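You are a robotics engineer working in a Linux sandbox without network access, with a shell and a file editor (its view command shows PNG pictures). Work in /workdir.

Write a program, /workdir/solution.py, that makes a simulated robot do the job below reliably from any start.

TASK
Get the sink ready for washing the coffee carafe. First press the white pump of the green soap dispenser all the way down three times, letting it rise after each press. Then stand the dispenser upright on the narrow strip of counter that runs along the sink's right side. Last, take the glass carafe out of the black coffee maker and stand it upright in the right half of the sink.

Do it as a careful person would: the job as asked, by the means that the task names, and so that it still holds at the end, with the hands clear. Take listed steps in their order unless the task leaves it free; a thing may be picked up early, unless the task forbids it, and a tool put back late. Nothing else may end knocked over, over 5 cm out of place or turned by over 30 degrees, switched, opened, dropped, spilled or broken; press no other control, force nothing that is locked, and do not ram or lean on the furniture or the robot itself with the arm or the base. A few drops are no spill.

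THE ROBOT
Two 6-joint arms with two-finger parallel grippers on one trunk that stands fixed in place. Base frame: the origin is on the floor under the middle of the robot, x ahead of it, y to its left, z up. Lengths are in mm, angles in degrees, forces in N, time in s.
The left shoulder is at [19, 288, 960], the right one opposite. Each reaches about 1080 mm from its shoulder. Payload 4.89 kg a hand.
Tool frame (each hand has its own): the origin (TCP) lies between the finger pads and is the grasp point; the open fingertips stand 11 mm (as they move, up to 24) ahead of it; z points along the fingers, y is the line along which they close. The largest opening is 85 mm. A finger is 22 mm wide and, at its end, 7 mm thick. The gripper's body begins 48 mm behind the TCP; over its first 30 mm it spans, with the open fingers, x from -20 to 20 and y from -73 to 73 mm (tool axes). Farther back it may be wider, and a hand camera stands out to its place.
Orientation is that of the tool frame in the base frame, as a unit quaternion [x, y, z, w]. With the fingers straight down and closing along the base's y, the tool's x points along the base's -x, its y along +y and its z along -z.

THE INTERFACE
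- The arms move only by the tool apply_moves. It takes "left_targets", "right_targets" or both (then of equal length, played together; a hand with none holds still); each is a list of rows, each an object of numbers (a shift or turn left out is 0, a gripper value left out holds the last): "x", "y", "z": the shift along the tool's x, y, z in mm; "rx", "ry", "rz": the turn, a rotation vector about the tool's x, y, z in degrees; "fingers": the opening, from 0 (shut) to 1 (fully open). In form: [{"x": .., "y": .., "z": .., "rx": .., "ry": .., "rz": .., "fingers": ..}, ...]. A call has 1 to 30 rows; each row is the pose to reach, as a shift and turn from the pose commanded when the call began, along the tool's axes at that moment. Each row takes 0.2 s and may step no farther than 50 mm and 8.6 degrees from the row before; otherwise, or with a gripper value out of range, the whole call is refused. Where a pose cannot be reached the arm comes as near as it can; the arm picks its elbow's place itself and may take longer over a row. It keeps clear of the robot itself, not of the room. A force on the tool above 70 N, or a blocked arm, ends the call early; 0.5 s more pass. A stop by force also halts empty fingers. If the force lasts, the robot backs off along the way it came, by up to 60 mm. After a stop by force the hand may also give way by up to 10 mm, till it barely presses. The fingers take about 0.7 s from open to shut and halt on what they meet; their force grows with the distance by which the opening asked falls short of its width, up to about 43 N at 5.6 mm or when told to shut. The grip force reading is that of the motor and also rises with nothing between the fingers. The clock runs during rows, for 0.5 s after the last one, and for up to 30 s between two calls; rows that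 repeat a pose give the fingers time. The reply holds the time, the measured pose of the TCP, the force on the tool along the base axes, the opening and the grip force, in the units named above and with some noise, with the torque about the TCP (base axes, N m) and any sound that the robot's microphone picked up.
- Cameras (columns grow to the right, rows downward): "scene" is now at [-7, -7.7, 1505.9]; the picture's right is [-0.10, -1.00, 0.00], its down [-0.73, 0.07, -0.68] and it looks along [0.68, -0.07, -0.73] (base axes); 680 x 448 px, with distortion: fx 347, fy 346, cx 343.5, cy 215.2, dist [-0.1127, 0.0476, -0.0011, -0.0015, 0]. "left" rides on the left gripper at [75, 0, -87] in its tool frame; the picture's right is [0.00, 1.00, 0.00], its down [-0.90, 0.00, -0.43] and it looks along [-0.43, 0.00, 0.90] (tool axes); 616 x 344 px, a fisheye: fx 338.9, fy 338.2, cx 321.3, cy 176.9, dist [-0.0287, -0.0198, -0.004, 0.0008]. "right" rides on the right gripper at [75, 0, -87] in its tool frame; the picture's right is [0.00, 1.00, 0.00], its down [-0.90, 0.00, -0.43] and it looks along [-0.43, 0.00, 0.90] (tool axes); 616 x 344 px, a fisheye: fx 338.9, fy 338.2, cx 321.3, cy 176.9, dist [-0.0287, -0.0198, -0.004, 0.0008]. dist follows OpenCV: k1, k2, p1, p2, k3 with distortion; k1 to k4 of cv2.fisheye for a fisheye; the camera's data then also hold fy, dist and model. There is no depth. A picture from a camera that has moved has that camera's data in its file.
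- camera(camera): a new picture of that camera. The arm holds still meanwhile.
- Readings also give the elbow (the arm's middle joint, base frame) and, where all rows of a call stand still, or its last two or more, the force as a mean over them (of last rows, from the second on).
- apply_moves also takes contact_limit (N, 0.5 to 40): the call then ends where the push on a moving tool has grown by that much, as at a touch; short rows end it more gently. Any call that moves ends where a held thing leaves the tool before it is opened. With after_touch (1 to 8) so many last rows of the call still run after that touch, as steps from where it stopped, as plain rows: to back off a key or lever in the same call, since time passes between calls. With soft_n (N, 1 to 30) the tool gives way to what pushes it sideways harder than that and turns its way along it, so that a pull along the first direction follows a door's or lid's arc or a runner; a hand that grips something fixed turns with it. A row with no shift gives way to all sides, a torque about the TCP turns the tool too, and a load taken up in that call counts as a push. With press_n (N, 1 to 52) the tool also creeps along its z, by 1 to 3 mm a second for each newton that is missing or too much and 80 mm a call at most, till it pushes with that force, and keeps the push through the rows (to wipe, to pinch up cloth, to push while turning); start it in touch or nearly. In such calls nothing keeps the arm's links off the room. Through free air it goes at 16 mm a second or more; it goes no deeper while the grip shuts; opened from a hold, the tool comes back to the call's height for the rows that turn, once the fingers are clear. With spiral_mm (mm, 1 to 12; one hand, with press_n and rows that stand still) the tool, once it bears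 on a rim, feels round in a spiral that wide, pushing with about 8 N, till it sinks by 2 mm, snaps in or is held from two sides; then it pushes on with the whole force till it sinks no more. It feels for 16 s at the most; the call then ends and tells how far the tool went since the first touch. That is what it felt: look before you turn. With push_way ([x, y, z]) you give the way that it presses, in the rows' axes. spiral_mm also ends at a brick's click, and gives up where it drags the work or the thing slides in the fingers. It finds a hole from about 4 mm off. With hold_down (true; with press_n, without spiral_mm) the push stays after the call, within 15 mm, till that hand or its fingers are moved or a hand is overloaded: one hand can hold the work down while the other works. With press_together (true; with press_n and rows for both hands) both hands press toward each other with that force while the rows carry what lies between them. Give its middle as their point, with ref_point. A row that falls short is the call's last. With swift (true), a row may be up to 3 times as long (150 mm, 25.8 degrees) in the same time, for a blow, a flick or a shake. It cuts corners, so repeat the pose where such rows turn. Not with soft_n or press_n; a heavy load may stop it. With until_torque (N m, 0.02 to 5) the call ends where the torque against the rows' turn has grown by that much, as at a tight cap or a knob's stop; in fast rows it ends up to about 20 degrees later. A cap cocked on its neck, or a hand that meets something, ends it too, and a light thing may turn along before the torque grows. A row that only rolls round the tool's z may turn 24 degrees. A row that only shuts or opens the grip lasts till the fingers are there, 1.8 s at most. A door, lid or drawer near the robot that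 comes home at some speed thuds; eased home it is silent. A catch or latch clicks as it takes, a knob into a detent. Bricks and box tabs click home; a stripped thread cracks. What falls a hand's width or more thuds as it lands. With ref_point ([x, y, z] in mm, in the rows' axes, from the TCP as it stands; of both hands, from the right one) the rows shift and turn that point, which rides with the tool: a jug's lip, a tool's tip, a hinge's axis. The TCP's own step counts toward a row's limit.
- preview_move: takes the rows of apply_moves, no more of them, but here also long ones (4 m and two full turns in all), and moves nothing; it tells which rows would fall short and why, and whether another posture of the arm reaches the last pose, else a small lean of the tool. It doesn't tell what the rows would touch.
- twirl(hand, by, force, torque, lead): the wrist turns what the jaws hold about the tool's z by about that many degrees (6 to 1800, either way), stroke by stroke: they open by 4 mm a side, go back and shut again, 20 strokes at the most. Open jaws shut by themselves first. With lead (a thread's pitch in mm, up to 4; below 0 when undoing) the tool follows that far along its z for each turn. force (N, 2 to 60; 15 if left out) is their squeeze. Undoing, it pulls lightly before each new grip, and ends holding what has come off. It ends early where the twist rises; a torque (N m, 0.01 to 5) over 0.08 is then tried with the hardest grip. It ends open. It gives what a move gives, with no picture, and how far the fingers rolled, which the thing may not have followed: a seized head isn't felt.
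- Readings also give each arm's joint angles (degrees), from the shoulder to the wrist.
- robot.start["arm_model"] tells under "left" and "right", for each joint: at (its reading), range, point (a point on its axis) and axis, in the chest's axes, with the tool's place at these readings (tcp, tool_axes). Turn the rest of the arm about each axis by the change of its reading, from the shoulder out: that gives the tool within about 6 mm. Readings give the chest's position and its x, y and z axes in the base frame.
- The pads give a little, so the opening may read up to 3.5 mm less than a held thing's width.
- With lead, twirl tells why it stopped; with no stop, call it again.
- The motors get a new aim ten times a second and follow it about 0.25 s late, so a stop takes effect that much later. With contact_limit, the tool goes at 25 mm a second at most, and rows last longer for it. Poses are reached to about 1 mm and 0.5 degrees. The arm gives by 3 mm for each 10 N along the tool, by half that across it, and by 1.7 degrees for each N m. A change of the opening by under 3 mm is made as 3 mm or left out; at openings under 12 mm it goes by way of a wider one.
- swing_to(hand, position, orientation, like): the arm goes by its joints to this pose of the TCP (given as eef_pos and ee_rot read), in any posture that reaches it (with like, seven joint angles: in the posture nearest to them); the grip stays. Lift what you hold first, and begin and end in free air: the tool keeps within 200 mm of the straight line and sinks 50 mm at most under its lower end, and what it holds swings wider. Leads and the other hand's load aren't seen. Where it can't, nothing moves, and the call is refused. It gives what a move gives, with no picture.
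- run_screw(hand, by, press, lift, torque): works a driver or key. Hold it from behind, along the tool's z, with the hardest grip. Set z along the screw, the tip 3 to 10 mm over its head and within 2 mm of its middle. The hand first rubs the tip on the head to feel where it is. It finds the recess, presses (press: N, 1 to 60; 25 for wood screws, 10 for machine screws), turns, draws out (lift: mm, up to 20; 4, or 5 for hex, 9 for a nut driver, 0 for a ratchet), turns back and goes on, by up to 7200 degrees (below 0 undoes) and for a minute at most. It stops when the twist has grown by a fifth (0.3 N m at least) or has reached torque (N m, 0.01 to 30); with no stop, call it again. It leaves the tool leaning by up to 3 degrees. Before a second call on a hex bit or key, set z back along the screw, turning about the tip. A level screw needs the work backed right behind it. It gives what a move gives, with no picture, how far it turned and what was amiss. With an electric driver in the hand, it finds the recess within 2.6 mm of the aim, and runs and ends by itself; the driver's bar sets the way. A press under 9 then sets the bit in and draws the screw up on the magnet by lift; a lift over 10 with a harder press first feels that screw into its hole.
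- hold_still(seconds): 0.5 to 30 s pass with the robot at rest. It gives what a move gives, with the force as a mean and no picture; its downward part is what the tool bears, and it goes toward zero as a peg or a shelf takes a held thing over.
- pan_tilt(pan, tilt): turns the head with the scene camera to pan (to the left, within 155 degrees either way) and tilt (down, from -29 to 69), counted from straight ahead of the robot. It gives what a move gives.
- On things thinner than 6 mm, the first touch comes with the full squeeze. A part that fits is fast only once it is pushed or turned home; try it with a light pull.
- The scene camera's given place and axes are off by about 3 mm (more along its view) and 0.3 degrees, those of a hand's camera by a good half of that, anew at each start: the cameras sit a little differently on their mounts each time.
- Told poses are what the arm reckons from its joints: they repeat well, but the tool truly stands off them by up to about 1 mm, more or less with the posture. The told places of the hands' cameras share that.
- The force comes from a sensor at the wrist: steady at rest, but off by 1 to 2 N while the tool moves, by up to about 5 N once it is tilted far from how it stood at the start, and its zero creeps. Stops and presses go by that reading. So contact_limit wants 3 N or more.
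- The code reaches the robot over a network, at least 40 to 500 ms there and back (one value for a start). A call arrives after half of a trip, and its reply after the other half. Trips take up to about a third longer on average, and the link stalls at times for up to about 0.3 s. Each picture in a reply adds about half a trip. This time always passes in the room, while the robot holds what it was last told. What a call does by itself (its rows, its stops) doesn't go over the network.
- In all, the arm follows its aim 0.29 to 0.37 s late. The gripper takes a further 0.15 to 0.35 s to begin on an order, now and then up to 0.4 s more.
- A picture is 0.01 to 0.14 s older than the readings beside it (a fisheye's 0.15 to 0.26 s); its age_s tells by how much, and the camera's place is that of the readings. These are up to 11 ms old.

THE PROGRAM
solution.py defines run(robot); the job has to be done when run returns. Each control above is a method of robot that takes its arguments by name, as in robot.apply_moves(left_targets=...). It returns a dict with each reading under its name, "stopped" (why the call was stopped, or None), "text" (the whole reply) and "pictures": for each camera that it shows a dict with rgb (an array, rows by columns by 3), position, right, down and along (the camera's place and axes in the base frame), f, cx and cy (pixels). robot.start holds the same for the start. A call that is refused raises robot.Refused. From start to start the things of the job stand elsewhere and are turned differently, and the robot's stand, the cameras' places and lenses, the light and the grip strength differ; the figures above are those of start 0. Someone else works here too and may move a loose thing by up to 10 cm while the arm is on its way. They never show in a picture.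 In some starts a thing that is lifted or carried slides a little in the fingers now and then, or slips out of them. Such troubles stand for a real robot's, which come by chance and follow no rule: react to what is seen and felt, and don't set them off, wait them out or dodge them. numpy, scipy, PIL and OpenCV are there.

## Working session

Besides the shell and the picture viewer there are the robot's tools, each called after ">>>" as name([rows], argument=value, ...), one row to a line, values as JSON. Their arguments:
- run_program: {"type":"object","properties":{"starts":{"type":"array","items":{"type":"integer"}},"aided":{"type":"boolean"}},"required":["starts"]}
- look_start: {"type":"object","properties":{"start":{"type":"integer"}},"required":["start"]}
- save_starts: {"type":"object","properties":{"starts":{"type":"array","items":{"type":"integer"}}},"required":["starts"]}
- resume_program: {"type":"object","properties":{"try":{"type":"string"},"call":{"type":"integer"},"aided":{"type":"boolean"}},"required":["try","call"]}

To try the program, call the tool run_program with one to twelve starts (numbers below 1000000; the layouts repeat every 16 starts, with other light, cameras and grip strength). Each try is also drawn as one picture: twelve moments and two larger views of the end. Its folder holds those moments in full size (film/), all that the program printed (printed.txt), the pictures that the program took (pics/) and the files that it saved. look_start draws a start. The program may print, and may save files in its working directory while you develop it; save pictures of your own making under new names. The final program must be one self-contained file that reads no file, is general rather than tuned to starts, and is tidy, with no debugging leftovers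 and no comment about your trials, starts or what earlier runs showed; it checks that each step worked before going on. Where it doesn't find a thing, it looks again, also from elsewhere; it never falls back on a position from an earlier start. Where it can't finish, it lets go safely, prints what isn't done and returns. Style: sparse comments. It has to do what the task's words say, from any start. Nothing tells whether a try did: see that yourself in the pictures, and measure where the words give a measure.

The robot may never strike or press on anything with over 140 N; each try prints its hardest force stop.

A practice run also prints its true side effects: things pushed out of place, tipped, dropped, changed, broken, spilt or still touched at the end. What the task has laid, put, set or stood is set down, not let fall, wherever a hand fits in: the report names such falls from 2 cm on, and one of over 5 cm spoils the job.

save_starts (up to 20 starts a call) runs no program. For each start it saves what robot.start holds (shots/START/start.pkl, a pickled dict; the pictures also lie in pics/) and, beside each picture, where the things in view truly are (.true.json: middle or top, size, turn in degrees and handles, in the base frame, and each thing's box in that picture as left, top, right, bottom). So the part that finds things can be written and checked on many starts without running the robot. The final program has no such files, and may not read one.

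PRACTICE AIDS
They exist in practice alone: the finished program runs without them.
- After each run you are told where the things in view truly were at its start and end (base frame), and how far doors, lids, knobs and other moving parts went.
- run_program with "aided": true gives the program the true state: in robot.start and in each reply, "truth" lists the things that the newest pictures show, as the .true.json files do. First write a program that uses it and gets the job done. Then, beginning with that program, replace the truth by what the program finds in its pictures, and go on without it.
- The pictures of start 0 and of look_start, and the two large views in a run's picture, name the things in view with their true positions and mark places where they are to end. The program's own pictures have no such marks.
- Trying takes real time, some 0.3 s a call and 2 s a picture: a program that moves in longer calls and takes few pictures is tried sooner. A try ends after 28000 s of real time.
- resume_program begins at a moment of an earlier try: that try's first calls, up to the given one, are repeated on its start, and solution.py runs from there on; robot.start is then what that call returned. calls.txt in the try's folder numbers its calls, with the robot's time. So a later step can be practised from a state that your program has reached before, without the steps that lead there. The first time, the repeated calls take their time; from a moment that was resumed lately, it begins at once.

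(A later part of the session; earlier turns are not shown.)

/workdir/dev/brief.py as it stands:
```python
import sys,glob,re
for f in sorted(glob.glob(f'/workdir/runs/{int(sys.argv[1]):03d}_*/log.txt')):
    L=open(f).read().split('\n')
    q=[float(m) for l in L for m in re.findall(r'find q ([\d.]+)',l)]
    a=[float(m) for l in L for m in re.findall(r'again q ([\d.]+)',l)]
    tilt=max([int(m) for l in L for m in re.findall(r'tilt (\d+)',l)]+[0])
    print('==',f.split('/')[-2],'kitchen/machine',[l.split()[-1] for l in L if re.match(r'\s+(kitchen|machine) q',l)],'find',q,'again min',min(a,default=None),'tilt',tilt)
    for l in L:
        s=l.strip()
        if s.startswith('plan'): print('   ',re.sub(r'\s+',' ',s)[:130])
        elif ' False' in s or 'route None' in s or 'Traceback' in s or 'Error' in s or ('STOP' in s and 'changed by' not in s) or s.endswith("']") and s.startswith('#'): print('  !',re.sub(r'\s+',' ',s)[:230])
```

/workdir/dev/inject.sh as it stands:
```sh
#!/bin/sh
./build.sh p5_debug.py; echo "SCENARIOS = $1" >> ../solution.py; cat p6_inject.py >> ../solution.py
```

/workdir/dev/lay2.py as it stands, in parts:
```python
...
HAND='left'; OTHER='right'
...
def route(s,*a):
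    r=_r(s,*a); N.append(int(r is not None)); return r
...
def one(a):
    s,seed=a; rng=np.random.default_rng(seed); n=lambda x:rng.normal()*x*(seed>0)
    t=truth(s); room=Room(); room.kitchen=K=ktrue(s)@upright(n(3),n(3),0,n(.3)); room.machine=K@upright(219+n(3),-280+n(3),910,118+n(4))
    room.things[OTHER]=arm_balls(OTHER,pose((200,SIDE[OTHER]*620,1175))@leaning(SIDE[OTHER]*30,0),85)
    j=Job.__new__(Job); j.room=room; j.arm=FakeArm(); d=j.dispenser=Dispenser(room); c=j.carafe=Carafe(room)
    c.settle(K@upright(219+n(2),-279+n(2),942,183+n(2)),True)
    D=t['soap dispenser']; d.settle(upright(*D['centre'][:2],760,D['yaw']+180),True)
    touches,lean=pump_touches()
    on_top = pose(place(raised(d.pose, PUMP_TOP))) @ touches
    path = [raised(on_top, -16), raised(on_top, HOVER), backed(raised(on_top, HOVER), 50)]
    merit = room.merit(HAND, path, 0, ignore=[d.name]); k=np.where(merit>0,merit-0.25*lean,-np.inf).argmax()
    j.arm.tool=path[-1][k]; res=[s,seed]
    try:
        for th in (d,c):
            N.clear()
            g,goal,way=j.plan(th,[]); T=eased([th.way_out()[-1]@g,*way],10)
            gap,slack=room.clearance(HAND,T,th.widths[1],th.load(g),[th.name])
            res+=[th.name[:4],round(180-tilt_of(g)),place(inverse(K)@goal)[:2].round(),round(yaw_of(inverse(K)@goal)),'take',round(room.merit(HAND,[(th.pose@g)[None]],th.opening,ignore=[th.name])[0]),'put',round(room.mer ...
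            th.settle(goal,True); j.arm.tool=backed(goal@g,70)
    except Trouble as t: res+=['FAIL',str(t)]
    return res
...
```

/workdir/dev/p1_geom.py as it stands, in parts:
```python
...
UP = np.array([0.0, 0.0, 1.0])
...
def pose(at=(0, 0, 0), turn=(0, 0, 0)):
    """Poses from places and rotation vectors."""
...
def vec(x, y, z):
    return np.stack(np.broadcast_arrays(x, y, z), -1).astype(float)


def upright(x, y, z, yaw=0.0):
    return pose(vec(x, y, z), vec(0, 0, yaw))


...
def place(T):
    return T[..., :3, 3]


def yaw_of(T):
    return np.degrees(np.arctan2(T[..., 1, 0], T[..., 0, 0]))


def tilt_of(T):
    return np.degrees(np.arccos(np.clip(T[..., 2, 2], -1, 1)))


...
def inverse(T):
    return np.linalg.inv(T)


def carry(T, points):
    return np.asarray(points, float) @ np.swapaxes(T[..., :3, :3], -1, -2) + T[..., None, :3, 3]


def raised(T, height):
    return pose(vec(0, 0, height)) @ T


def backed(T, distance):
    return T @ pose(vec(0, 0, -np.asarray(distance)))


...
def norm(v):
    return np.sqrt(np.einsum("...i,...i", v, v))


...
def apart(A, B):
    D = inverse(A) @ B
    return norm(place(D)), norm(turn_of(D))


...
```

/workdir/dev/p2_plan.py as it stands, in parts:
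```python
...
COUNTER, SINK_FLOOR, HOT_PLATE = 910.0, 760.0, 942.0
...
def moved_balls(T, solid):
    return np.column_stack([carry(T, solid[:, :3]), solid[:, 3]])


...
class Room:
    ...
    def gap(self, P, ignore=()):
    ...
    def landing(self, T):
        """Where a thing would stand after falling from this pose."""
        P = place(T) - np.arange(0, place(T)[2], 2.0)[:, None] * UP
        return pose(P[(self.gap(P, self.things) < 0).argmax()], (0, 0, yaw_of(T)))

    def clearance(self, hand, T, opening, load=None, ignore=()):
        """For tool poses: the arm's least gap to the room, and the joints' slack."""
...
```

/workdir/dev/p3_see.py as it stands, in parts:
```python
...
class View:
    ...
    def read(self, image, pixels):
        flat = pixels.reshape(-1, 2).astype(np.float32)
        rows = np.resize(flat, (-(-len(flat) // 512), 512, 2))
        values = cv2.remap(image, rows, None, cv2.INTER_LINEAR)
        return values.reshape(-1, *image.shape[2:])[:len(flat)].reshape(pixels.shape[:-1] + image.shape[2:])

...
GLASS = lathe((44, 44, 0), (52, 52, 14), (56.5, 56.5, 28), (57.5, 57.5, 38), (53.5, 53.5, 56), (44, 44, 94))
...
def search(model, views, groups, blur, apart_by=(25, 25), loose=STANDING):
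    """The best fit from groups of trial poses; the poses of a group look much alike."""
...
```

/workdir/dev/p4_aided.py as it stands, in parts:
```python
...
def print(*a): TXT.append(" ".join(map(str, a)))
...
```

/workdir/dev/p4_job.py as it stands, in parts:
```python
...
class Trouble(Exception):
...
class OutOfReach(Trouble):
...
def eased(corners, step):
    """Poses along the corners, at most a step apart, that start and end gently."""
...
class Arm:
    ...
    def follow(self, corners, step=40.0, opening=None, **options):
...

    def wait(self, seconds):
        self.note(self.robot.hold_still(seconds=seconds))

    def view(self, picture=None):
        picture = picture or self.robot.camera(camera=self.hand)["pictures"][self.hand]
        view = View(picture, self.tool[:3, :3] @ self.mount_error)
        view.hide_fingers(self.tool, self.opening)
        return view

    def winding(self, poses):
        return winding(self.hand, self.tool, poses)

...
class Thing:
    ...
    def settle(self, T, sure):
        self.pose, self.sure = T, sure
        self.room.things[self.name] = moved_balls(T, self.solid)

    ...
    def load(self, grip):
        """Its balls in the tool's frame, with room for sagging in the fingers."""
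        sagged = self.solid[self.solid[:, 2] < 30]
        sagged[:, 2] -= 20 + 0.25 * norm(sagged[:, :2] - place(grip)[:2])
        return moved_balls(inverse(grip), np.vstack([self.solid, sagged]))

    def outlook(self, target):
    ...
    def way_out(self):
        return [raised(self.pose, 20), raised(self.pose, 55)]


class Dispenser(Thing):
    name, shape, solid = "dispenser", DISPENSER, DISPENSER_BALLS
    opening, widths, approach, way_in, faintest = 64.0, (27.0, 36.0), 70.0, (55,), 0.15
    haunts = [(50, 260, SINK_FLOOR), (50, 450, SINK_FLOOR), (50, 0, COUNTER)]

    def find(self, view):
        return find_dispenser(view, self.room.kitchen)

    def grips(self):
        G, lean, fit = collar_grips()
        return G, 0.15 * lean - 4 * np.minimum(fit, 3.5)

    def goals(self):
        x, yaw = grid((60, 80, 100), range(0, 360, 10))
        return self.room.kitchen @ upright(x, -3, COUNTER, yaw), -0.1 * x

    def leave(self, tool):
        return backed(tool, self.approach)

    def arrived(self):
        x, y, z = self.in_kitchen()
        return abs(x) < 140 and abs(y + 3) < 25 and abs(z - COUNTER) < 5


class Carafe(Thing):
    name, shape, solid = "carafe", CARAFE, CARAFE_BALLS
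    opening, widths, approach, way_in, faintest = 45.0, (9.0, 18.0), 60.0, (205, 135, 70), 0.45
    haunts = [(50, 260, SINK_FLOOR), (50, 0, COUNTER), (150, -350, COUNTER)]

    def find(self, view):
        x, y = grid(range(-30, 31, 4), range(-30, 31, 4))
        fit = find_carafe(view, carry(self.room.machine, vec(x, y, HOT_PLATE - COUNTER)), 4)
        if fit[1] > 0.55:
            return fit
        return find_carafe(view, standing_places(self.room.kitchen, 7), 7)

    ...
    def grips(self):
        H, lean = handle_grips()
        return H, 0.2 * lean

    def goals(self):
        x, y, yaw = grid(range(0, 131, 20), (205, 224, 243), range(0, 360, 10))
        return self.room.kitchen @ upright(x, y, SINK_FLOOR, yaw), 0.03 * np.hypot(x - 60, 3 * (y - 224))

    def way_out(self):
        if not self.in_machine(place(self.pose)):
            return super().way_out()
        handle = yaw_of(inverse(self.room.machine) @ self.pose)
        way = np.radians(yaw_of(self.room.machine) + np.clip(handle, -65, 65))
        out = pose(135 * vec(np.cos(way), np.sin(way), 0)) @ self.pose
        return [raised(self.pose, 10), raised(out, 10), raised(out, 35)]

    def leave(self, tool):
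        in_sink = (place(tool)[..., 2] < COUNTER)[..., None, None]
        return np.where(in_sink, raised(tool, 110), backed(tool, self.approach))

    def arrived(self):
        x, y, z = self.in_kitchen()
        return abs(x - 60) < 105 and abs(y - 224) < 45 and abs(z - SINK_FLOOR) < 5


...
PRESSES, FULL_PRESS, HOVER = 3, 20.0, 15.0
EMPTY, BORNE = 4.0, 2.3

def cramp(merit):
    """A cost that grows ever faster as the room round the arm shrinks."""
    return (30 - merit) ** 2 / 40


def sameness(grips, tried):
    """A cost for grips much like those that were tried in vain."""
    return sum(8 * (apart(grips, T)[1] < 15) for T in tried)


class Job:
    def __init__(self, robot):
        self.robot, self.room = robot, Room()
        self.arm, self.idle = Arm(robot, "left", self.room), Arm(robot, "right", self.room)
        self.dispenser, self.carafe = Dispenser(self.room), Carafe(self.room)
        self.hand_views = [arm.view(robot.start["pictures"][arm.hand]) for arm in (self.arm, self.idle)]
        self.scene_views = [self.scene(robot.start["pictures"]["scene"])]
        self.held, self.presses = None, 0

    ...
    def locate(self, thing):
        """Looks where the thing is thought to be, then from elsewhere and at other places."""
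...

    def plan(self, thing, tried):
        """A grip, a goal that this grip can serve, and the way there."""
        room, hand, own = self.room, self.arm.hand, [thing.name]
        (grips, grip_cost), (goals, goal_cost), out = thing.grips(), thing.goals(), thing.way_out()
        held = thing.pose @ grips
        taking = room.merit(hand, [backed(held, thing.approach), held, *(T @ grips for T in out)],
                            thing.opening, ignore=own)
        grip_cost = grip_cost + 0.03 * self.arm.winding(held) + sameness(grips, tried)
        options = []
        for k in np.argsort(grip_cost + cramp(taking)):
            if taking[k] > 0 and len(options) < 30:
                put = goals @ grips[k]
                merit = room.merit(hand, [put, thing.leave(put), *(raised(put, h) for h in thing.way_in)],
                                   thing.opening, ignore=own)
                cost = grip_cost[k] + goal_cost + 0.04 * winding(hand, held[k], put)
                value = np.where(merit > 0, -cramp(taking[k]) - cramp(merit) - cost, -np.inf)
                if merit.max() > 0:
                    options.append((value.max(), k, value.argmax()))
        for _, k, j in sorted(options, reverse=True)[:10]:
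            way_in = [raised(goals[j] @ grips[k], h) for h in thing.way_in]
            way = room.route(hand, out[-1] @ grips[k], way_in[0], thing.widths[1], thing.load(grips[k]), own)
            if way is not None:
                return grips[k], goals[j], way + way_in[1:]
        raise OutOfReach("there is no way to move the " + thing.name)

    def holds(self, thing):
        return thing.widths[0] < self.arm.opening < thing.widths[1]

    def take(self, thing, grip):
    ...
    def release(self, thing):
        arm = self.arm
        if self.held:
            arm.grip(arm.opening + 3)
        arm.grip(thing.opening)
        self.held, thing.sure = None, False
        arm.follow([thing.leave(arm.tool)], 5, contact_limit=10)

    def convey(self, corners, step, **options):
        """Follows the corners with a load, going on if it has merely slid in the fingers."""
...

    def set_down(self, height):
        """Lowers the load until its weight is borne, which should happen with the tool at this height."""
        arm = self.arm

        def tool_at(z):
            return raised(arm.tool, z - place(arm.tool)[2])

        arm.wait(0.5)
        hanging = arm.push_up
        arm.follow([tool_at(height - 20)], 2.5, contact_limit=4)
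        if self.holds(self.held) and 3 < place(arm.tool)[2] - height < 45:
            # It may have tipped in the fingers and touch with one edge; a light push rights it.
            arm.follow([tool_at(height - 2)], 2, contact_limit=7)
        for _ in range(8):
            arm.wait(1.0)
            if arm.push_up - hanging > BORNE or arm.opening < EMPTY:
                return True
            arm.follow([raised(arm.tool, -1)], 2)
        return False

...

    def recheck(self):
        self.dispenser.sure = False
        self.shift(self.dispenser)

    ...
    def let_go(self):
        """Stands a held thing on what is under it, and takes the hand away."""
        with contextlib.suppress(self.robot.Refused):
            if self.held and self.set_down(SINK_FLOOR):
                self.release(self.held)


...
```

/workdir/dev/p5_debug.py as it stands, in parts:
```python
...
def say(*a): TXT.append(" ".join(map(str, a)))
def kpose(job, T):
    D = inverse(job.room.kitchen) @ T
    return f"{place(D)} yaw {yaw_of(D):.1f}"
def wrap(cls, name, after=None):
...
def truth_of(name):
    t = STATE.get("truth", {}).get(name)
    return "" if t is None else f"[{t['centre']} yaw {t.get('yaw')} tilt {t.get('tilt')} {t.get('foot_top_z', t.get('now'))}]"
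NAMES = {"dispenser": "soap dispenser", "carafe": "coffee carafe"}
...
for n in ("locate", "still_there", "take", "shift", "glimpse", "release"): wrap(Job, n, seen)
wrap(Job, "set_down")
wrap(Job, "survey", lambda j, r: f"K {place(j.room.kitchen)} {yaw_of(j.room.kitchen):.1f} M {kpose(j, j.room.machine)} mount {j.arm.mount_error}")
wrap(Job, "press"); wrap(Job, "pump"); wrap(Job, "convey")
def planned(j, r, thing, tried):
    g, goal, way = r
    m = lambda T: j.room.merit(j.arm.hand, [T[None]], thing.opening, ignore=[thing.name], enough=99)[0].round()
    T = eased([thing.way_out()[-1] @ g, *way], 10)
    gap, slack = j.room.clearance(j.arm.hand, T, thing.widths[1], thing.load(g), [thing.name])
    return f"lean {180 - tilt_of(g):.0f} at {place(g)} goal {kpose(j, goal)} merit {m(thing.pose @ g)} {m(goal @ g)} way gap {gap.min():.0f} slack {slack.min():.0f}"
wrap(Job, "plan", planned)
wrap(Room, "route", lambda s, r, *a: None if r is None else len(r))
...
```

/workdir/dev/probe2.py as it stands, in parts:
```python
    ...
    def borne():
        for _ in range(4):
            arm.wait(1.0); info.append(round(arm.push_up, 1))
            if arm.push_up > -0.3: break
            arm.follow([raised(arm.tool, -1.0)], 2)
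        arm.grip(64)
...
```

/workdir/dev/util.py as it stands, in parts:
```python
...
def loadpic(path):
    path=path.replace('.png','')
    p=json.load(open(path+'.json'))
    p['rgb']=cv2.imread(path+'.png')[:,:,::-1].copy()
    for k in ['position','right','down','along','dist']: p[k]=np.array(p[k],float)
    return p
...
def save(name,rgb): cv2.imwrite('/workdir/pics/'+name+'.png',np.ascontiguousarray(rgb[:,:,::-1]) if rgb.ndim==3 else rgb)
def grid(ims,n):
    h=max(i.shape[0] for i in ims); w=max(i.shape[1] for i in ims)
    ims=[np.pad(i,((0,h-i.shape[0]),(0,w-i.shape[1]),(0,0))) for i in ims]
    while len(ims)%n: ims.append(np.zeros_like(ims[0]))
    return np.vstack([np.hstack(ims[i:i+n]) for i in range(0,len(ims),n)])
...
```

>>> resume_program(try="020_start203", call=72, aided=true)

```text
start 203: the program ran to its end; ended at 156 s after 1 calls; force stops 0; side effects: carafe tipped; carafe is still touched; picture: runs/023_start203/film.png
truly, at the start (base frame, mm): soap dispenser pump middle [972.0, -27.0, 918.0], slid to -0.0 (shut 0.0, open 13.0); soap dispenser middle [964.0, -22.0, 828.0], turned 145.0 degrees; sink counter top [774.0, -117.0, 910.0], turned -135.0 degrees; coffee carafe middle [716.0, -454.0, 997.0], turned 138.0 degrees; kitchen sink top [975.0, -1.0, 760.0], turned -135.0 degrees; coffee maker lid middle [722.0, -501.0, 1161.0], turned to -0.0 degrees (shut 0.0, open 58.0); drip coffee maker middle [722.0, -499.0, 1032.0], turned 163.0 degrees; coffee maker switch middle [754.0, -392.0, 927.0], turned to -0.0 degrees (shut 0.0, open 14.0); paper towel roll middle [870.0, -368.0, 1057.0], turned -135.0 degrees
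truly, at the end (base frame, mm): soap dispenser pump middle [849.0, -193.0, 1068.0], slid to -0.0 (shut 0.0, open 13.0); soap dispenser middle [842.0, -187.0, 978.0], turned 142.0 degrees; sink counter top [774.0, -117.0, 910.0], turned -135.0 degrees; coffee carafe middle [985.0, -15.0, 845.0], turned 115.0 degrees; kitchen sink top [975.0, -1.0, 760.0], turned -135.0 degrees; sink stopper middle [1154.0, -164.0, 932.0], turned -135.0 degrees; dish soap bottle middle [1071.0, -244.0, 1007.0], turned -125.0 degrees; spoon middle [1135.0, 304.0, 940.0], turned 161.0 degrees; fork middle [1104.0, 339.0, 941.0], turned 93.0 degrees; lid middle [1071.0, -244.0, 1096.0], turned -125.0 degrees; soap refill bottle middle [988.0, -320.0, 1034.0], turned -120.0 degrees; fork middle [1178.0, 317.0, 942.0], turned -124.0 degrees; cutlery caddy middle [1145.0, 340.0, 855.0], turned -135.0 degrees; teaspoon middle [1135.0, 371.0, 918.0], turned 19.0 degrees; faucet lever middle [1287.0, -31.0, 1125.0], turned to -0.0 degrees (shut 0.0, open 28.0); spoon middle [1176.0, 363.0, 940.0], turned -55.0 degrees
truly, parts that move: soap dispenser pump slides from 0 (shut) to 13 (open) mm: -0 at the start, -0 to 13 on the way, -0 at the end; coffee maker lid turns from 0 (shut) to 58 (open) degrees: -0 at the start, -0 to -0 on the way, -0 at the end; coffee maker switch turns from 0 (shut) to 14 (open) degrees: -0 at the start, -0 to -0 on the way, -0 at the end; mug cabinet right door turns from 0 (shut) to 105 (open) degrees: 0 at the start, 0 to 0 on the way, 0 at the end; faucet lever turns from 0 (shut) to 28 (open) degrees: -0 at the start, -0 to -0 on the way, -0 at the end; outlet test button slides from 0 (shut) to 3 (open) mm: -0 at the start, -0 to -0 on the way, -0 at the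 end
156.1 [964.5, 27.8, 919.0] [-1.0, 1.9, 16.2] [-0.29, 0.03, -0.08] 14.1 None
[{'name': 'coffee carafe', 'centre': [985.0, -15.0, 845.0], 'size': [155.0, 108.0, 111.0], 'yaw': 115.0, 'tilt': 50, 'foot_top_z': [750.0, 940.0], 'handles': [[969.0, 20.0, 902.0]]}]
```

```bash
cd /workdir/dev; python - <<'E'
from util import *
import glob
fs=[sorted(glob.glob(f'/workdir/runs/{r}/pics/*left.png'))[i] for r,i in (('020_start203',-1),('021_start203',-1),('023_start203',-1),('022_start206',-3))]
print(fs)
save('o',grid([(255*(cv2.imread(f)[::-1,::-1,::-1]/255.)**.75).astype(np.uint8) for f in fs],2))
E
```

```text
['/workdir/runs/020_start203/pics/086_left.png', '/workdir/runs/021_start203/pics/097_left.png', '/workdir/runs/023_start203/pics/095_left.png', '/workdir/runs/022_start206/pics/088_left.png']
```

View /workdir/pics/o.png

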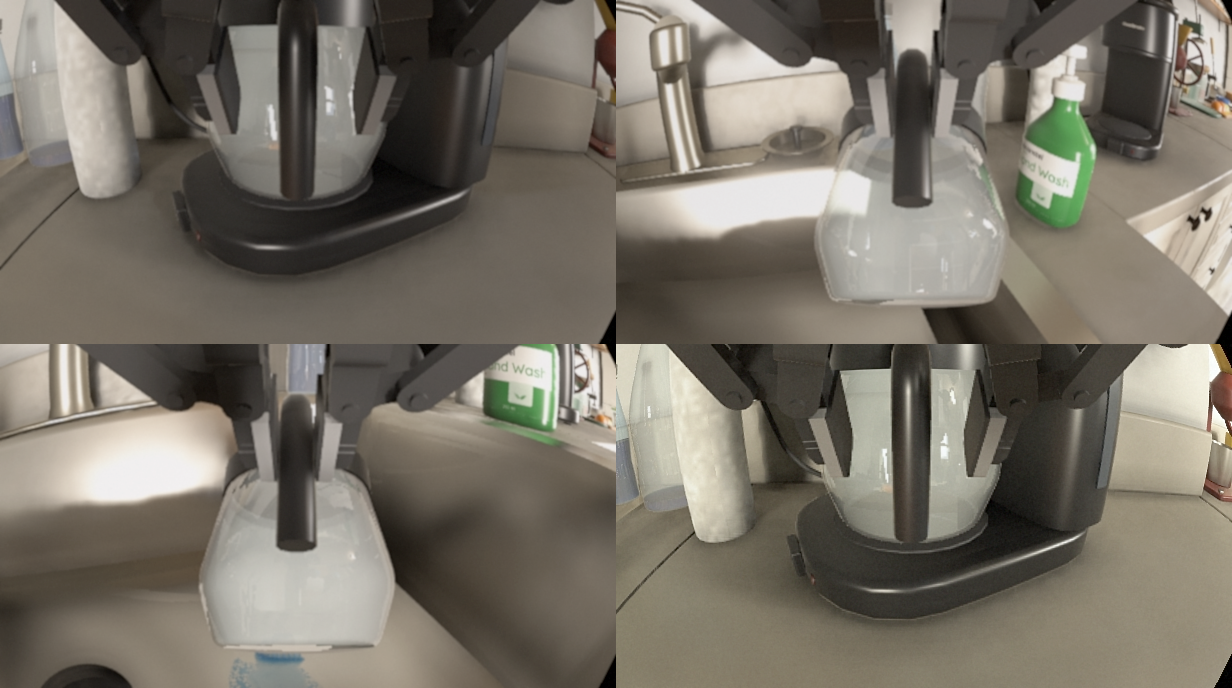

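```bash
cd /workdir/dev; cp p4_job.py p4_job.v3; cp p3_see.py p3_see.v3; cat >> p3_see.py <<'E'


def tipped(pinch, angle, shift=(0, 0, 0)):
    """A thing's change of pose when it tips away from its handle, about the pinched point."""
    return pose(np.add(pinch, shift), vec(0, -np.asarray(angle), 0)) @ pose(-np.asarray(pinch))


def find_in_hand(model, view, T, pinch):
    x, z = grid((-6, 0, 6), range(-18, 13, 6))
    groups = [T @ tipped(pinch, angle, vec(x, 0, z)) for angle in range(-28, 81, 4)]
    return search(model, [view], groups, 4, (10, 6), (12, 3, 12, 2, 10, 2))
E
cat > t24.py <<'E'
from dev import *
ims=[]
for run,f,pos in (('021_start203','097_left',None),('023_start203','095_left',None)):
    pic=loadpic(f'/workdir/runs/{run}/pics/{f}') if False else None
print(open('util.py').read())
E
python t24.py; cat ../runs/021_start203/pics/097_left.json
```

```text
from base import *
import json, pickle, glob, os
def truth(s):
    T={}
    for c in ['scene','left','right']:
        for t in json.load(open(f'/workdir/shots/{s}/pics/000_{c}.true.json'))['things']:
            T.setdefault(t['name'],t)
    return T
def kframe(s):
    t=truth(s%16)['sink counter']
    return np.array([t['top'][0],t['top'][1],0.0]), t['yaw']+90
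def k2b(s,P):
    o,a=kframe(s); return o+np.asarray(P,float)@turn(UP,a).T
def b2k(s,P):
    o,a=kframe(s); return (np.asarray(P,float)-o)@turn(UP,a)
def start(s): return pickle.load(open(f'/workdir/shots/{s}/start.pkl','rb'))
def loadpic(path):
    path=path.replace('.png','')
    p=json.load(open(path+'.json'))
    p['rgb']=cv2.imread(path+'.png')[:,:,::-1].copy()
    for k in ['position','right','down','along','dist']: p[k]=np.array(p[k],float)
    return p
def tok(s,p):
    o,a=kframe(s); R=turn(UP,a); q=dict(p)
    q['position']=(p['position']-o)@R
    for k in ['right','down','along']: q[k]=p[k]@R
    return q
def save(name,rgb): cv2.imwrite('/workdir/pics/'+name+'.png',np.ascontiguousarray(rgb[:,:,::-1]) if rgb.ndim==3 else rgb)
def grid(ims,n):
    h=max(i.shape[0] for i in ims); w=max(i.shape[1] for i in ims)
    ims=[np.pad(i,((0,h-i.shape[0]),(0,w-i.shape[1]),(0,0))) for i in ims]
    while len(ims)%n: ims.append(np.zeros_like(ims[0]))
    return np.vstack([np.hstack(ims[i:i+n]) for i in range(0,len(ims),n)])
def plane(p,o,ax,ay,xr,yr,sc,g=10):
    xs=np.arange(xr[0],xr[1],1/sc); ys=np.arange(yr[1],yr[0],-1/sc)
    X,Y=np.meshgrid(xs,ys)
    uv=project(p,np.asarray(o)+X[...,None]*ax+Y[...,None]*ay).astype(np.float32)
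    im=cv2.remap(p['rgb'],uv[...,0],uv[...,1],cv2.INTER_CUBIC)
    im=(255*(im/255.)**0.65).astype(np.uint8)
    if g:
      for x in range(int(np.ceil(xr[0]/g))*g,int(xr[1]),g):
        for y in range(int(np.ceil(yr[0]/g))*g,int(yr[1]),g):
            c=(int((x-xr[0])*sc),int((yr[1]-y)*sc))
            big=x%(5*g)==0 and y%(5*g)==0
            cv2.circle(im,c,2 if big else 0,(255,0,0) if big else (0,255,255),-1)
            if big and (x==0): cv2.putText(im,str(y),(2,c[1]),0,0.4,(255,255,0))
            if big and y-5*g<yr[0]: cv2.putText(im,str(x),(c[0],im.shape[0]-3),0,0.4,(255,255,0))
    return im
def tri(obs):
    A=np.zeros((3,3));b=np.zeros(3)
    for p,uv in obs:
        d=rays(p,uv)[0];M=np.eye(3)-np.outer(d,d);A+=M;b+=M@p['position']
    X=np.linalg.solve(A,b)
    return X,[float(np.linalg.norm(project(p,X)-uv).round(1)) for p,uv in obs]

{"position": [835.6, 117.4, 1086.3], "right": [0.8839, 0.4675, -0.0088], "down": [0.21, -0.38, 0.9009], "along": [0.4178, -0.7982, -0.434], "f": 338.9, "cx": 321.3, "cy": 176.9, "fy": 338.2, "dist": [-0.0287, -0.0198, -0.004, 0.0008], "model": "fisheye", "age_s": 0.158}
```

```bash
cd /workdir/dev; python - <<'E'
s=open('p4_job.py').read()
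def rep(old,new):
    global s
    assert s.count(old)==1,old
    s=s.replace(old,new)
rep('''    def wait(self, seconds):''','''    def at_height(self, z):
        return raised(self.tool, z - place(self.tool)[2])

    def wait(self, seconds):''')
rep('''        """Its balls in the tool's frame, with room for sagging in the fingers."""
        sagged = self.solid[self.solid[:, 2] < 30]
        sagged[:, 2] -= 20 + 0.25 * norm(sagged[:, :2] - place(grip)[:2])
        return moved_balls(inverse(grip), np.vstack([self.solid, sagged]))
''','''        """Its balls in the tool's frame, with room for slipping in the fingers."""
        foot = self.solid[self.solid[:, 2] < 45]
        slipped = [moved_balls(tipped(place(grip), angle, -slide * UP), foot) for angle, slide in self.slips]
        return moved_balls(inverse(grip), np.vstack([self.solid, *slipped]))

    def grip_seen(self, arm, grip):
        return grip
''')
rep('''        return [raised(self.pose, 20), raised(self.pose, 55)]
''','''        return [raised(self.pose, 20), raised(self.pose, self.lift)]

    def way_in(self, goal):
        depth = COUNTER - place(goal)[..., 2]
        return [raised(goal, self.lift + share * depth) for share in (1, 0.5, 0)]

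    def rests(self):
        """Places on the strip's front end where it may stand between two grips."""
        x, y, yaw = grid((-115, -90, -65), (-15, 15), range(0, 360, 10))
        return self.room.kitchen @ upright(x, y, COUNTER, yaw), -0.05 * x
''')
rep('''    opening, widths, approach, way_in, faintest = 64.0, (27.0, 36.0), 70.0, (55,), 0.15
''','''    opening, widths, approach, lift, faintest = 64.0, (27.0, 36.0), 70.0, 55.0, 0.15
    slips = [(0, 25)]
''')
rep('''    opening, widths, approach, way_in, faintest = 45.0, (9.0, 18.0), 60.0, (205, 135, 70), 0.45
''','''    opening, widths, approach, lift, faintest = 45.0, (9.0, 18.0), 60.0, 100.0, 0.45
    slips = [(25, 8), (55, 8)]
''')
rep('''        return H, 0.2 * lean
''','''        return H, 0.2 * lean

    def grip_seen(self, arm, grip):
        T, quality = find_in_hand(self.shape, arm.view(), arm.tool @ inverse(grip), place(grip))
        return inverse(T) @ arm.tool if quality > 0.4 else grip
''')
rep('''        out = pose(135 * vec(np.cos(way), np.sin(way), 0)) @ self.pose
        return [raised(self.pose, 10), raised(out, 10), raised(out, 35)]
''','''        return [pose(vec(out * np.cos(way), out * np.sin(way), up)) @ self.pose
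                for out, up in ((0, 10), (135, 10), (155, 70))]
''')
rep("EMPTY, BORNE = 4.0, 2.3","EMPTY, BORNE, ASKEW = 4.0, 2.3, 10.0")
rep("self.held, self.presses = None, 0","self.held, self.hanging, self.presses = None, 0.0, 0")
a=s.index("    def plan(self, thing, tried):"); b=s.index("    def holds(self, thing):")
s=s[:a]+'''    def goal_values(self, thing, grip, start, goals, cost, least=0):
        """How well each goal can be served with this grip; minus infinity where there is no room."""
        put, way_in = goals @ grip, [T @ grip for T in thing.way_in(goals)]
        merit = self.room.merit(self.arm.hand, [put, thing.leave(put), *way_in], thing.opening, ignore=[thing.name])
        cost = cost + cramp(merit) + 0.04 * winding(self.arm.hand, start, put)
        return np.where(merit > least, -cost, -np.inf)

    def way_to(self, thing, grip, start, goal):
        way_in = [T @ grip for T in thing.way_in(goal)]
        way = self.room.route(self.arm.hand, start, way_in[0], thing.widths[1], thing.load(grip), [thing.name])
        return way and way + way_in[1:]

    def plan(self, thing, tried):
        """A grip, a goal that this grip can serve, the way out of the thing's place and the way on."""
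        (grips, cost), (goals, goal_cost), out = thing.grips(), thing.goals(), thing.way_out()
        held = thing.pose @ grips
        taking = self.room.merit(self.arm.hand, [backed(held, thing.approach), held, *(T @ grips for T in out)],
                                 thing.opening, ignore=[thing.name])
        cost = cost + cramp(taking) + 0.03 * self.arm.winding(held) + sameness(grips, tried)
        options = []
        for k in np.argsort(cost):
            if taking[k] > 0 and len(options) < 30:
                value = self.goal_values(thing, grips[k], held[k], goals, goal_cost + cost[k])
                if value.max() > -np.inf:
                    options.append((value.max(), k, value.argmax()))
        for _, k, j in sorted(options, reverse=True)[:10]:
            way = self.way_to(thing, grips[k], out[-1] @ grips[k], goals[j])
            if way:
                return grips[k], goals[j], [T @ grips[k] for T in out], way
        raise OutOfReach("there is no way to move the " + thing.name)

    def replan(self, thing, grip):
        """As plan, for a grip that has changed: the goal if it has room for the hand, else a rest."""
        start = self.arm.at_height(max(COUNTER + thing.lift + place(grip)[2], place(self.arm.tool)[2] + 20))
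        for goals, cost in (thing.goals(), thing.rests()):
            value = self.goal_values(thing, grip, start, goals, cost, least=8)
            for j in np.argsort(-value)[:4]:
                way = value[j] > -np.inf and self.way_to(thing, grip, start, goals[j])
                if way:
                    return grip, goals[j], [start], way
        return None

'''+s[b:]
a=s.index("    def set_down(self, height):"); b=s.index("    def recheck(self):")
s=s[:a]+'''    def touch_down(self, height):
        """Lowers the load until it touches, which should happen with the tool at this height."""
        self.arm.wait(0.5)
        self.hanging = self.arm.push_up
        self.convey([self.arm.at_height(height - 20)], 2.5, contact_limit=4)
        return self.held is not None

    def unload(self, height):
        """Goes on down until the load's weight is borne."""
        arm = self.arm
        if self.holds(self.held) and 3 < place(arm.tool)[2] - height < 100:
            # It may touch with one edge only; a light push rights it.
            arm.follow([arm.at_height(height - 2)], 2, contact_limit=7)
        for _ in range(8):
            arm.wait(1.0)
            if arm.push_up - self.hanging > BORNE or arm.opening < EMPTY:
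                return True
            arm.follow([raised(arm.tool, -1)], 2)
        return False

    def deliver(self, thing, grip, goal, out, way, patience=3):
        """Stands the load at the goal, or back where it was if the way is blocked; gives its pose."""
        arm = self.arm
        origin, height = arm.tool, place(goal @ grip)[2]
        there = self.convey(out, 5, contact_limit=10) and self.convey(way, 25) and self.touch_down(height)
        if self.held and patience:
            seen = thing.grip_seen(arm, grip)
            fresh = tilt_of(arm.tool @ inverse(seen)) > ASKEW and self.replan(thing, seen)
            if fresh:
                return self.deliver(thing, *fresh, patience - 1)
        if self.held and not there:
            goal, height, trail = origin @ inverse(grip), place(origin)[2], eased([*out, *way], 5)
            if self.convey(trail[apart(trail, arm.tool)[0].argmin()::-1], 10):
                self.touch_down(height)
        if not self.held:
            return self.room.landing(arm.tool @ inverse(grip))
        if not self.unload(height):
            raise Trouble("nothing bears the " + thing.name)
        return upright(*place(goal), yaw_of(goal))

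    def shift(self, thing):
        tried = []
        for _ in range(8):
            if not thing.sure:
                self.locate(thing)
            if thing.arrived():
                return
            grip, *course = self.plan(thing, tried)
            tried.append(grip)
            if self.take(thing, grip):
                thing.settle(self.deliver(thing, grip, *course), False)
                self.release(thing)
        raise Trouble("the %s wouldn't stay where it belongs" % thing.name)

'''+s[b:]
rep("if self.held and self.set_down(SINK_FLOOR):","if self.held and self.touch_down(SINK_FLOOR) and self.unload(SINK_FLOOR):")
open('p4_job.py','w').write(s)

s=open('p5_debug.py').read()
rep('wrap(Job, "set_down")','wrap(Job, "touch_down"); wrap(Job, "unload"); wrap(Job, "deliver", lambda j, r, *a: kpose(j, r))\nwrap(Carafe, "grip_seen", lambda c, r, arm, g: f"tilt-seen {tilt_of(arm.tool @ inverse(r)):.0f} lean {180 - tilt_of(r):.0f} at {place(r)} {truth_of(NAMES[c.name])}")')
rep('''def planned(j, r, thing, tried):
    g, goal, way = r
''','''def planned(j, r, thing, tried):
    if r is None: return None
    g, goal, out, way = r
''')
rep("eased([thing.way_out()[-1] @ g, *way], 10)","eased([out[-1], *way], 10)")
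rep('wrap(Job, "plan", planned)','''wrap(Job, "plan", planned); wrap(Job, "replan", planned)
_fih = find_in_hand
def find_in_hand(*a):
    r = _fih(*a); say("      in hand q %.2f" % r[1]); return r''')
open('p5_debug.py','w').write(s)

s=open('lay2.py').read()
rep("g,goal,way=j.plan(th,[])","g,goal,out,way=j.plan(th,[])")
open('lay2.py','w').write(s)
s=open('brief.py').read()
rep("s.startswith('plan')","s.startswith(('plan','replan','grip_seen','in hand'))")
open('brief.py','w').write(s)
E
time python lay2.py "range(16)" 2
```

```text
0 0 disp 40 [100.  -3.] -70 take 30 put 30 way 26 27 1 cara 50 [100. 224.] 140 take 30 put 27 way 13 18 1
0 1 disp 40 [100.  -3.] -70 take 30 put 30 way 26 31 1 cara 50 [100. 224.] 140 take 30 put 27 way 13 18 1
1 0 disp 30 [100.  -3.] 20 take 30 put 30 way 26 21 1 cara 40 [120. 224.] 160 take 19 put 17 way 14 25 1
1 1 disp 30 [100.  -3.] 20 take 30 put 30 way 26 20 1 cara 40 [120. 224.] 160 take 17 put 17 way 14 25 1
2 0 disp 5 [100.  -3.] 50 take 30 put 30 way 26 57 1 cara 45 [ 60. 224.] 120 take 28 put 30 way 14 14 1
2 1 disp 5 [100.  -3.] 50 take 30 put 30 way 26 57 1 cara 45 [ 60. 224.] 120 take 25 put 30 way 14 14 1
3 0 disp 5 [100.  -3.] -20 take 30 put 30 way 26 27 1 cara 45 [ 60. 224.] 120 take 28 put 30 way 14 17 1
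3 1 disp 5 [100.  -3.] -20 take 30 put 30 way 26 28 1 cara 45 [ 60. 224.] 120 take 25 put 30 way 14 17 1
4 0 disp 30 [100.  -3.] 20 take 24 put 30 way 26 17 1 cara 40 [120. 224.] 160 take 19 put 17 way 14 25 1
4 1 disp 25 [80. -3.] 20 take 30 put 30 way 26 20 1 cara 40 [120. 224.] 160 take 17 put 17 way 14 24 1
5 0 disp 0 [100.  -3.] 120 take 25 put 30 way 22 49 1 cara 45 [ 60. 224.] 120 take 28 put 30 way 14 23 1
5 1 disp 0 [100.  -3.] 120 take 25 put 30 way 22 49 1 cara 45 [ 60. 224.] 120 take 25 put 30 way 14 19 1
6 0 disp 0 [100.  -3.] 110 take 30 put 30 way 26 54 1 cara 45 [ 60. 224.] 120 take 28 put 30 way 14 14 1
6 1 disp 0 [100.  -3.] 110 take 30 put 30 way 26 54 1 cara 45 [ 60. 224.] 120 take 25 put 30 way 14 14 1
7 0 disp 45 [100.  -3.] -40 take 30 put 30 way 26 33 1 cara 45 [ 60. 224.] 120 take 28 put 30 way 14 17 1
7 1 disp 45 [100.  -3.] -40 take 30 put 30 way 26 33 1 cara 45 [ 60. 224.] 120 take 25 put 30 way 14 17 1
8 0 disp 5 [100.  -3.] 90 take 30 put 30 way 26 63 1 cara 45 [ 60. 224.] 120 take 28 put 30 way 14 14 1
8 1 disp 5 [100.  -3.] 90 take 30 put 30 way 26 63 1 cara 45 [ 60. 224.] 120 take 25 put 30 way 14 16 1
9 0 disp 5 [100.  -3.] 110 take 30 put 30 way 26 49 1 cara 45 [ 60. 224.] 120 take 28 put 30 way 14 17 1
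9 1 disp 5 [100.  -3.] 110 take 30 put 30 way 26 49 1 cara 45 [ 60. 224.] 120 take 25 put 30 way 14 17 1
10 0 disp 5 [100.  -3.] 170 take 30 put 30 way 26 45 1 cara 45 [ 60. 224.] 120 take 28 put 30 way 14 19 1
10 1 disp 5 [100.  -3.] 170 take 30 put 30 way 26 45 1 cara 45 [ 60. 224.] 120 take 25 put 30 way 14 18 1
11 0 disp 40 [100.  -3.] 0 take 30 put 30 way 26 16 1 cara 50 [100. 205.] 150 take 30 put 7 way 13 6 1
11 1 disp 40 [100.  -3.] 0 take 30 put 30 way 26 15 1 cara 40 [120. 224.] 170 take 17 put 7 way 14 15 1
12 0 disp 40 [60. -3.] -120 take 27 put 30 way 26 20 1 cara 50 [100. 205.] 150 take 30 put 7 way 13 6 1
12 1 disp 40 [60. -3.] -120 take 25 put 30 way 26 20 1 cara 40 [120. 224.] 170 take 17 put 7 way 14 16 1
13 0 disp 40 [100.  -3.] 40 take 30 put 30 way 26 41 1 cara 50 [100. 224.] 140 take 30 put 27 way 13 18 1
13 1 disp 40 [100.  -3.] 40 take 30 put 30 way 26 41 1 cara 50 [100. 224.] 140 take 30 put 27 way 13 18 1
14 0 disp 30 [100.  -3.] -170 take 30 put 30 way 26 12 1 cara 40 [120. 205.] 160 take 19 put 17 way 14 17 1
14 1 disp 30 [100.  -3.] -170 take 30 put 30 way 26 11 1 cara 40 [120. 205.] 160 take 17 put 17 way 14 15 1
15 0 disp 35 [80. -3.] -20 take 28 put 30 way 26 15 1 cara 45 [100. 224.] 150 take 24 put 10 way 14 11 1
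15 1 disp 35 [80. -3.] -20 take 27 put 30 way 26 14 1 cara 45 [100. 224.] 150 take 23 put 10 way 14 8 1
real	0m40.674s
user	1m12.472s
sys	0m5.724s
```

```bash
cd /workdir/dev; sed -i 's/for share in (1, 0.5, 0)\]/for share in (0.7, 0.35, 0)]/' p4_job.py; python - <<'E'
s=open('lay2.py').read()
s=s.replace("            th.settle(goal,True); j.arm.tool=backed(goal@g,70)\n","""            if th is c and len(sys.argv)>3:
                for ang in eval(sys.argv[3]):
                    T=tipped(place(g),ang,(0,0,-5)); g2=inverse(T)@g; low=carry(goal@T,GLASS)[:,2].min()
                    j.arm.tool=raised(goal@g,760-low); N.clear(); c.settle(K@upright(219,-279,942,183),True)
                    r=j.replan(c,g2)
                    if r is None: res+=['\\n    ',ang,'NONE',''.join(map(str,N))]; continue
                    _,gl,o,w=r; T=eased([o[-1],*w],10); gap,slack=room.clearance(HAND,T,18,c.load(g2),[c.name])
                    res+=['\\n    ',ang,place(inverse(K)@gl).round(),round(yaw_of(inverse(K)@gl)),'put',round(room.merit(HAND,[(gl@g2)[None]],45,ignore=[c.name])[0]),'way',round(gap.min()),round(slack.min()),''.join(map(str,N))]
                    if place(gl)[2]>900:
                        c.settle(gl,True); j.arm.tool=backed(gl@g2,60); N.clear()
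                        try:
                            g3,gl3,o,w=j.plan(c,[g]); T=eased([o[-1],*w],10); gap,slack=room.clearance(HAND,T,18,c.load(g3),[c.name])
                            res+=['-> lean',round(180-tilt_of(g3)),place(inverse(K)@gl3)[:2].round(),'take',round(room.merit(HAND,[(gl@g3)[None]],45,ignore=[c.name])[0]),'put',round(room.merit(HAND,[(gl3@g3)[None]],45,ignore=[c.name])[0]),'way',round(gap.min()),round(slack.min()),''.join(map(str,N))]
                        except Trouble: res+=['-> FAIL']
            th.settle(goal,True); j.arm.tool=backed(goal@g,70)
""")
open('lay2.py','w').write(s)
E
time python lay2.py "[0,1,2,3,5,11,13,14,15]" 1 "(12,20,32,50,70)"
```

```text
0 0 disp 40 [100.  -3.] -70 take 30 put 30 way 26 27 1 cara 45 [100. 224.] 140 take 28 put 30 way 14 23 1 
     12 [ 80. 205. 760.] 130 put 18 way 15 12 1 
     20 [-65.  15. 910.] 100 put 29 way 11 16 1 -> lean 25 [100. 224.] take 30 put 28 way 15 24 1 
     32 [-65. -15. 910.] 100 put 13 way 10 9 1 -> lean 25 [100. 224.] take 30 put 28 way 15 24 1 
     50 NONE  
     70 NONE 
1 0 disp 30 [100.  -3.] 20 take 30 put 30 way 26 21 1 cara 40 [120. 205.] 150 take 19 put 30 way 14 19 1 
     12 [100. 205. 760.] 140 put 21 way 15 10 1 
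     20 [-65.  15. 910.] 170 put 30 way 12 13 1 -> lean 25 [120. 224.] take 30 put 23 way 15 20 1 
     32 [-65. -15. 910.] -130 put 15 way 11 16 1 -> lean 25 [120. 243.] take 30 put 30 way 15 32 1 
     50 NONE  
     70 NONE 
2 0 disp 5 [100.  -3.] 50 take 30 put 30 way 26 57 1 cara 45 [ 60. 224.] 120 take 28 put 30 way 14 15 1 
     12 [100. 224. 760.] 130 put 28 way 15 19 1 
     20 [120. 224. 760.] 130 put 15 way 14 13 1 
     32 [-65. -15. 910.] -80 put 14 way 10 1 1 -> lean 25 [  0. 243.] take 30 put 21 way 15 40 1 
     50 NONE  
     70 [-115.   15.  910.] 140 put 19 way 8 1 01 -> lean 25 [ 60. 224.] take 19 put 30 way 15 26 1
3 0 disp 5 [100.  -3.] -20 take 30 put 30 way 26 27 1 cara 45 [ 60. 224.] 120 take 28 put 30 way 14 17 1 
     12 [100. 224. 760.] 130 put 25 way 15 16 1 
     20 [120. 224. 760.] 130 put 15 way 14 10 1 
     32 [-65.  15. 910.] 140 put 11 way 10 8 1 -> lean 25 [ 60. 224.] take 28 put 30 way 15 33 1 
     50 NONE  
     70 [-115.  -15.  910.] 140 put 19 way 8 1 1 -> lean 25 [ 60. 224.] take 20 put 30 way 15 28 1
5 0 disp 0 [100.  -3.] 120 take 25 put 30 way 22 49 1 cara 45 [ 60. 224.] 120 take 28 put 30 way 14 23 1 
     12 [ 60. 205. 760.] 120 put 22 way 15 19 1 
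     20 [120. 224. 760.] 130 put 10 way 14 7 1 
     32 [-90.  15. 910.] 130 put 10 way 10 6 1 -> lean 25 [ 60. 224.] take 30 put 30 way 15 36 1 
     50 NONE  
     70 [-115.   15.  910.] 140 put 16 way 8 1 1 -> lean 25 [ 60. 224.] take 24 put 30 way 15 30 1
11 0 disp 40 [100.  -3.] 0 take 30 put 30 way 26 16 1 cara 40 [120. 205.] 160 take 19 put 17 way 14 13 1 
     12 NONE 0000 
     20 [-65. -15. 910.] 160 put 30 way 12 5 1 -> lean 25 [100. 243.] take 30 put 21 way 15 16 1 
     32 [-65. -15. 910.] -130 put 23 way 11 1 1 -> lean 25 [100. 243.] take 30 put 21 way 15 16 1 
     50 NONE  
     70 NONE 
13 0 disp 40 [100.  -3.] 40 take 30 put 30 way 26 41 1 cara 45 [100. 224.] 140 take 28 put 30 way 14 23 1 
     12 [ 80. 205. 760.] 130 put 18 way 15 12 1 
     20 [-65.  15. 910.] 100 put 29 way 11 16 1 -> lean 25 [100. 224.] take 30 put 28 way 15 24 1 
     32 [-65. -15. 910.] 100 put 13 way 10 9 1 -> lean 25 [100. 224.] take 30 put 28 way 15 24 1 
     50 NONE  
     70 NONE 
14 0 disp 30 [100.  -3.] -170 take 30 put 30 way 26 12 1 cara 40 [120. 224.] 160 take 19 put 17 way 14 19 1 
     12 [-65.  15. 910.] 160 put 30 way 12 11 1 -> lean 25 [120. 243.] take 30 put 30 way 15 23 1 
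     20 [-65.  15. 910.] 170 put 30 way 12 13 1 -> lean 25 [120. 243.] take 30 put 30 way 15 23 1 
     32 [-65.  15. 910.] -120 put 24 way 11 12 1 -> lean 25 [120. 243.] take 30 put 30 way 15 24 1 
     50 NONE  
     70 NONE 
15 0 disp 35 [80. -3.] -20 take 28 put 30 way 26 15 1 cara 45 [ 80. 205.] 140 take 24 put 12 way 14 9 1 
     12 NONE 0000 
     20 NONE 0000 
     32 NONE 000 
     50 NONE  
     70 NONE 
real	1m14.021s
user	1m47.325s
sys	0m11.042s
```

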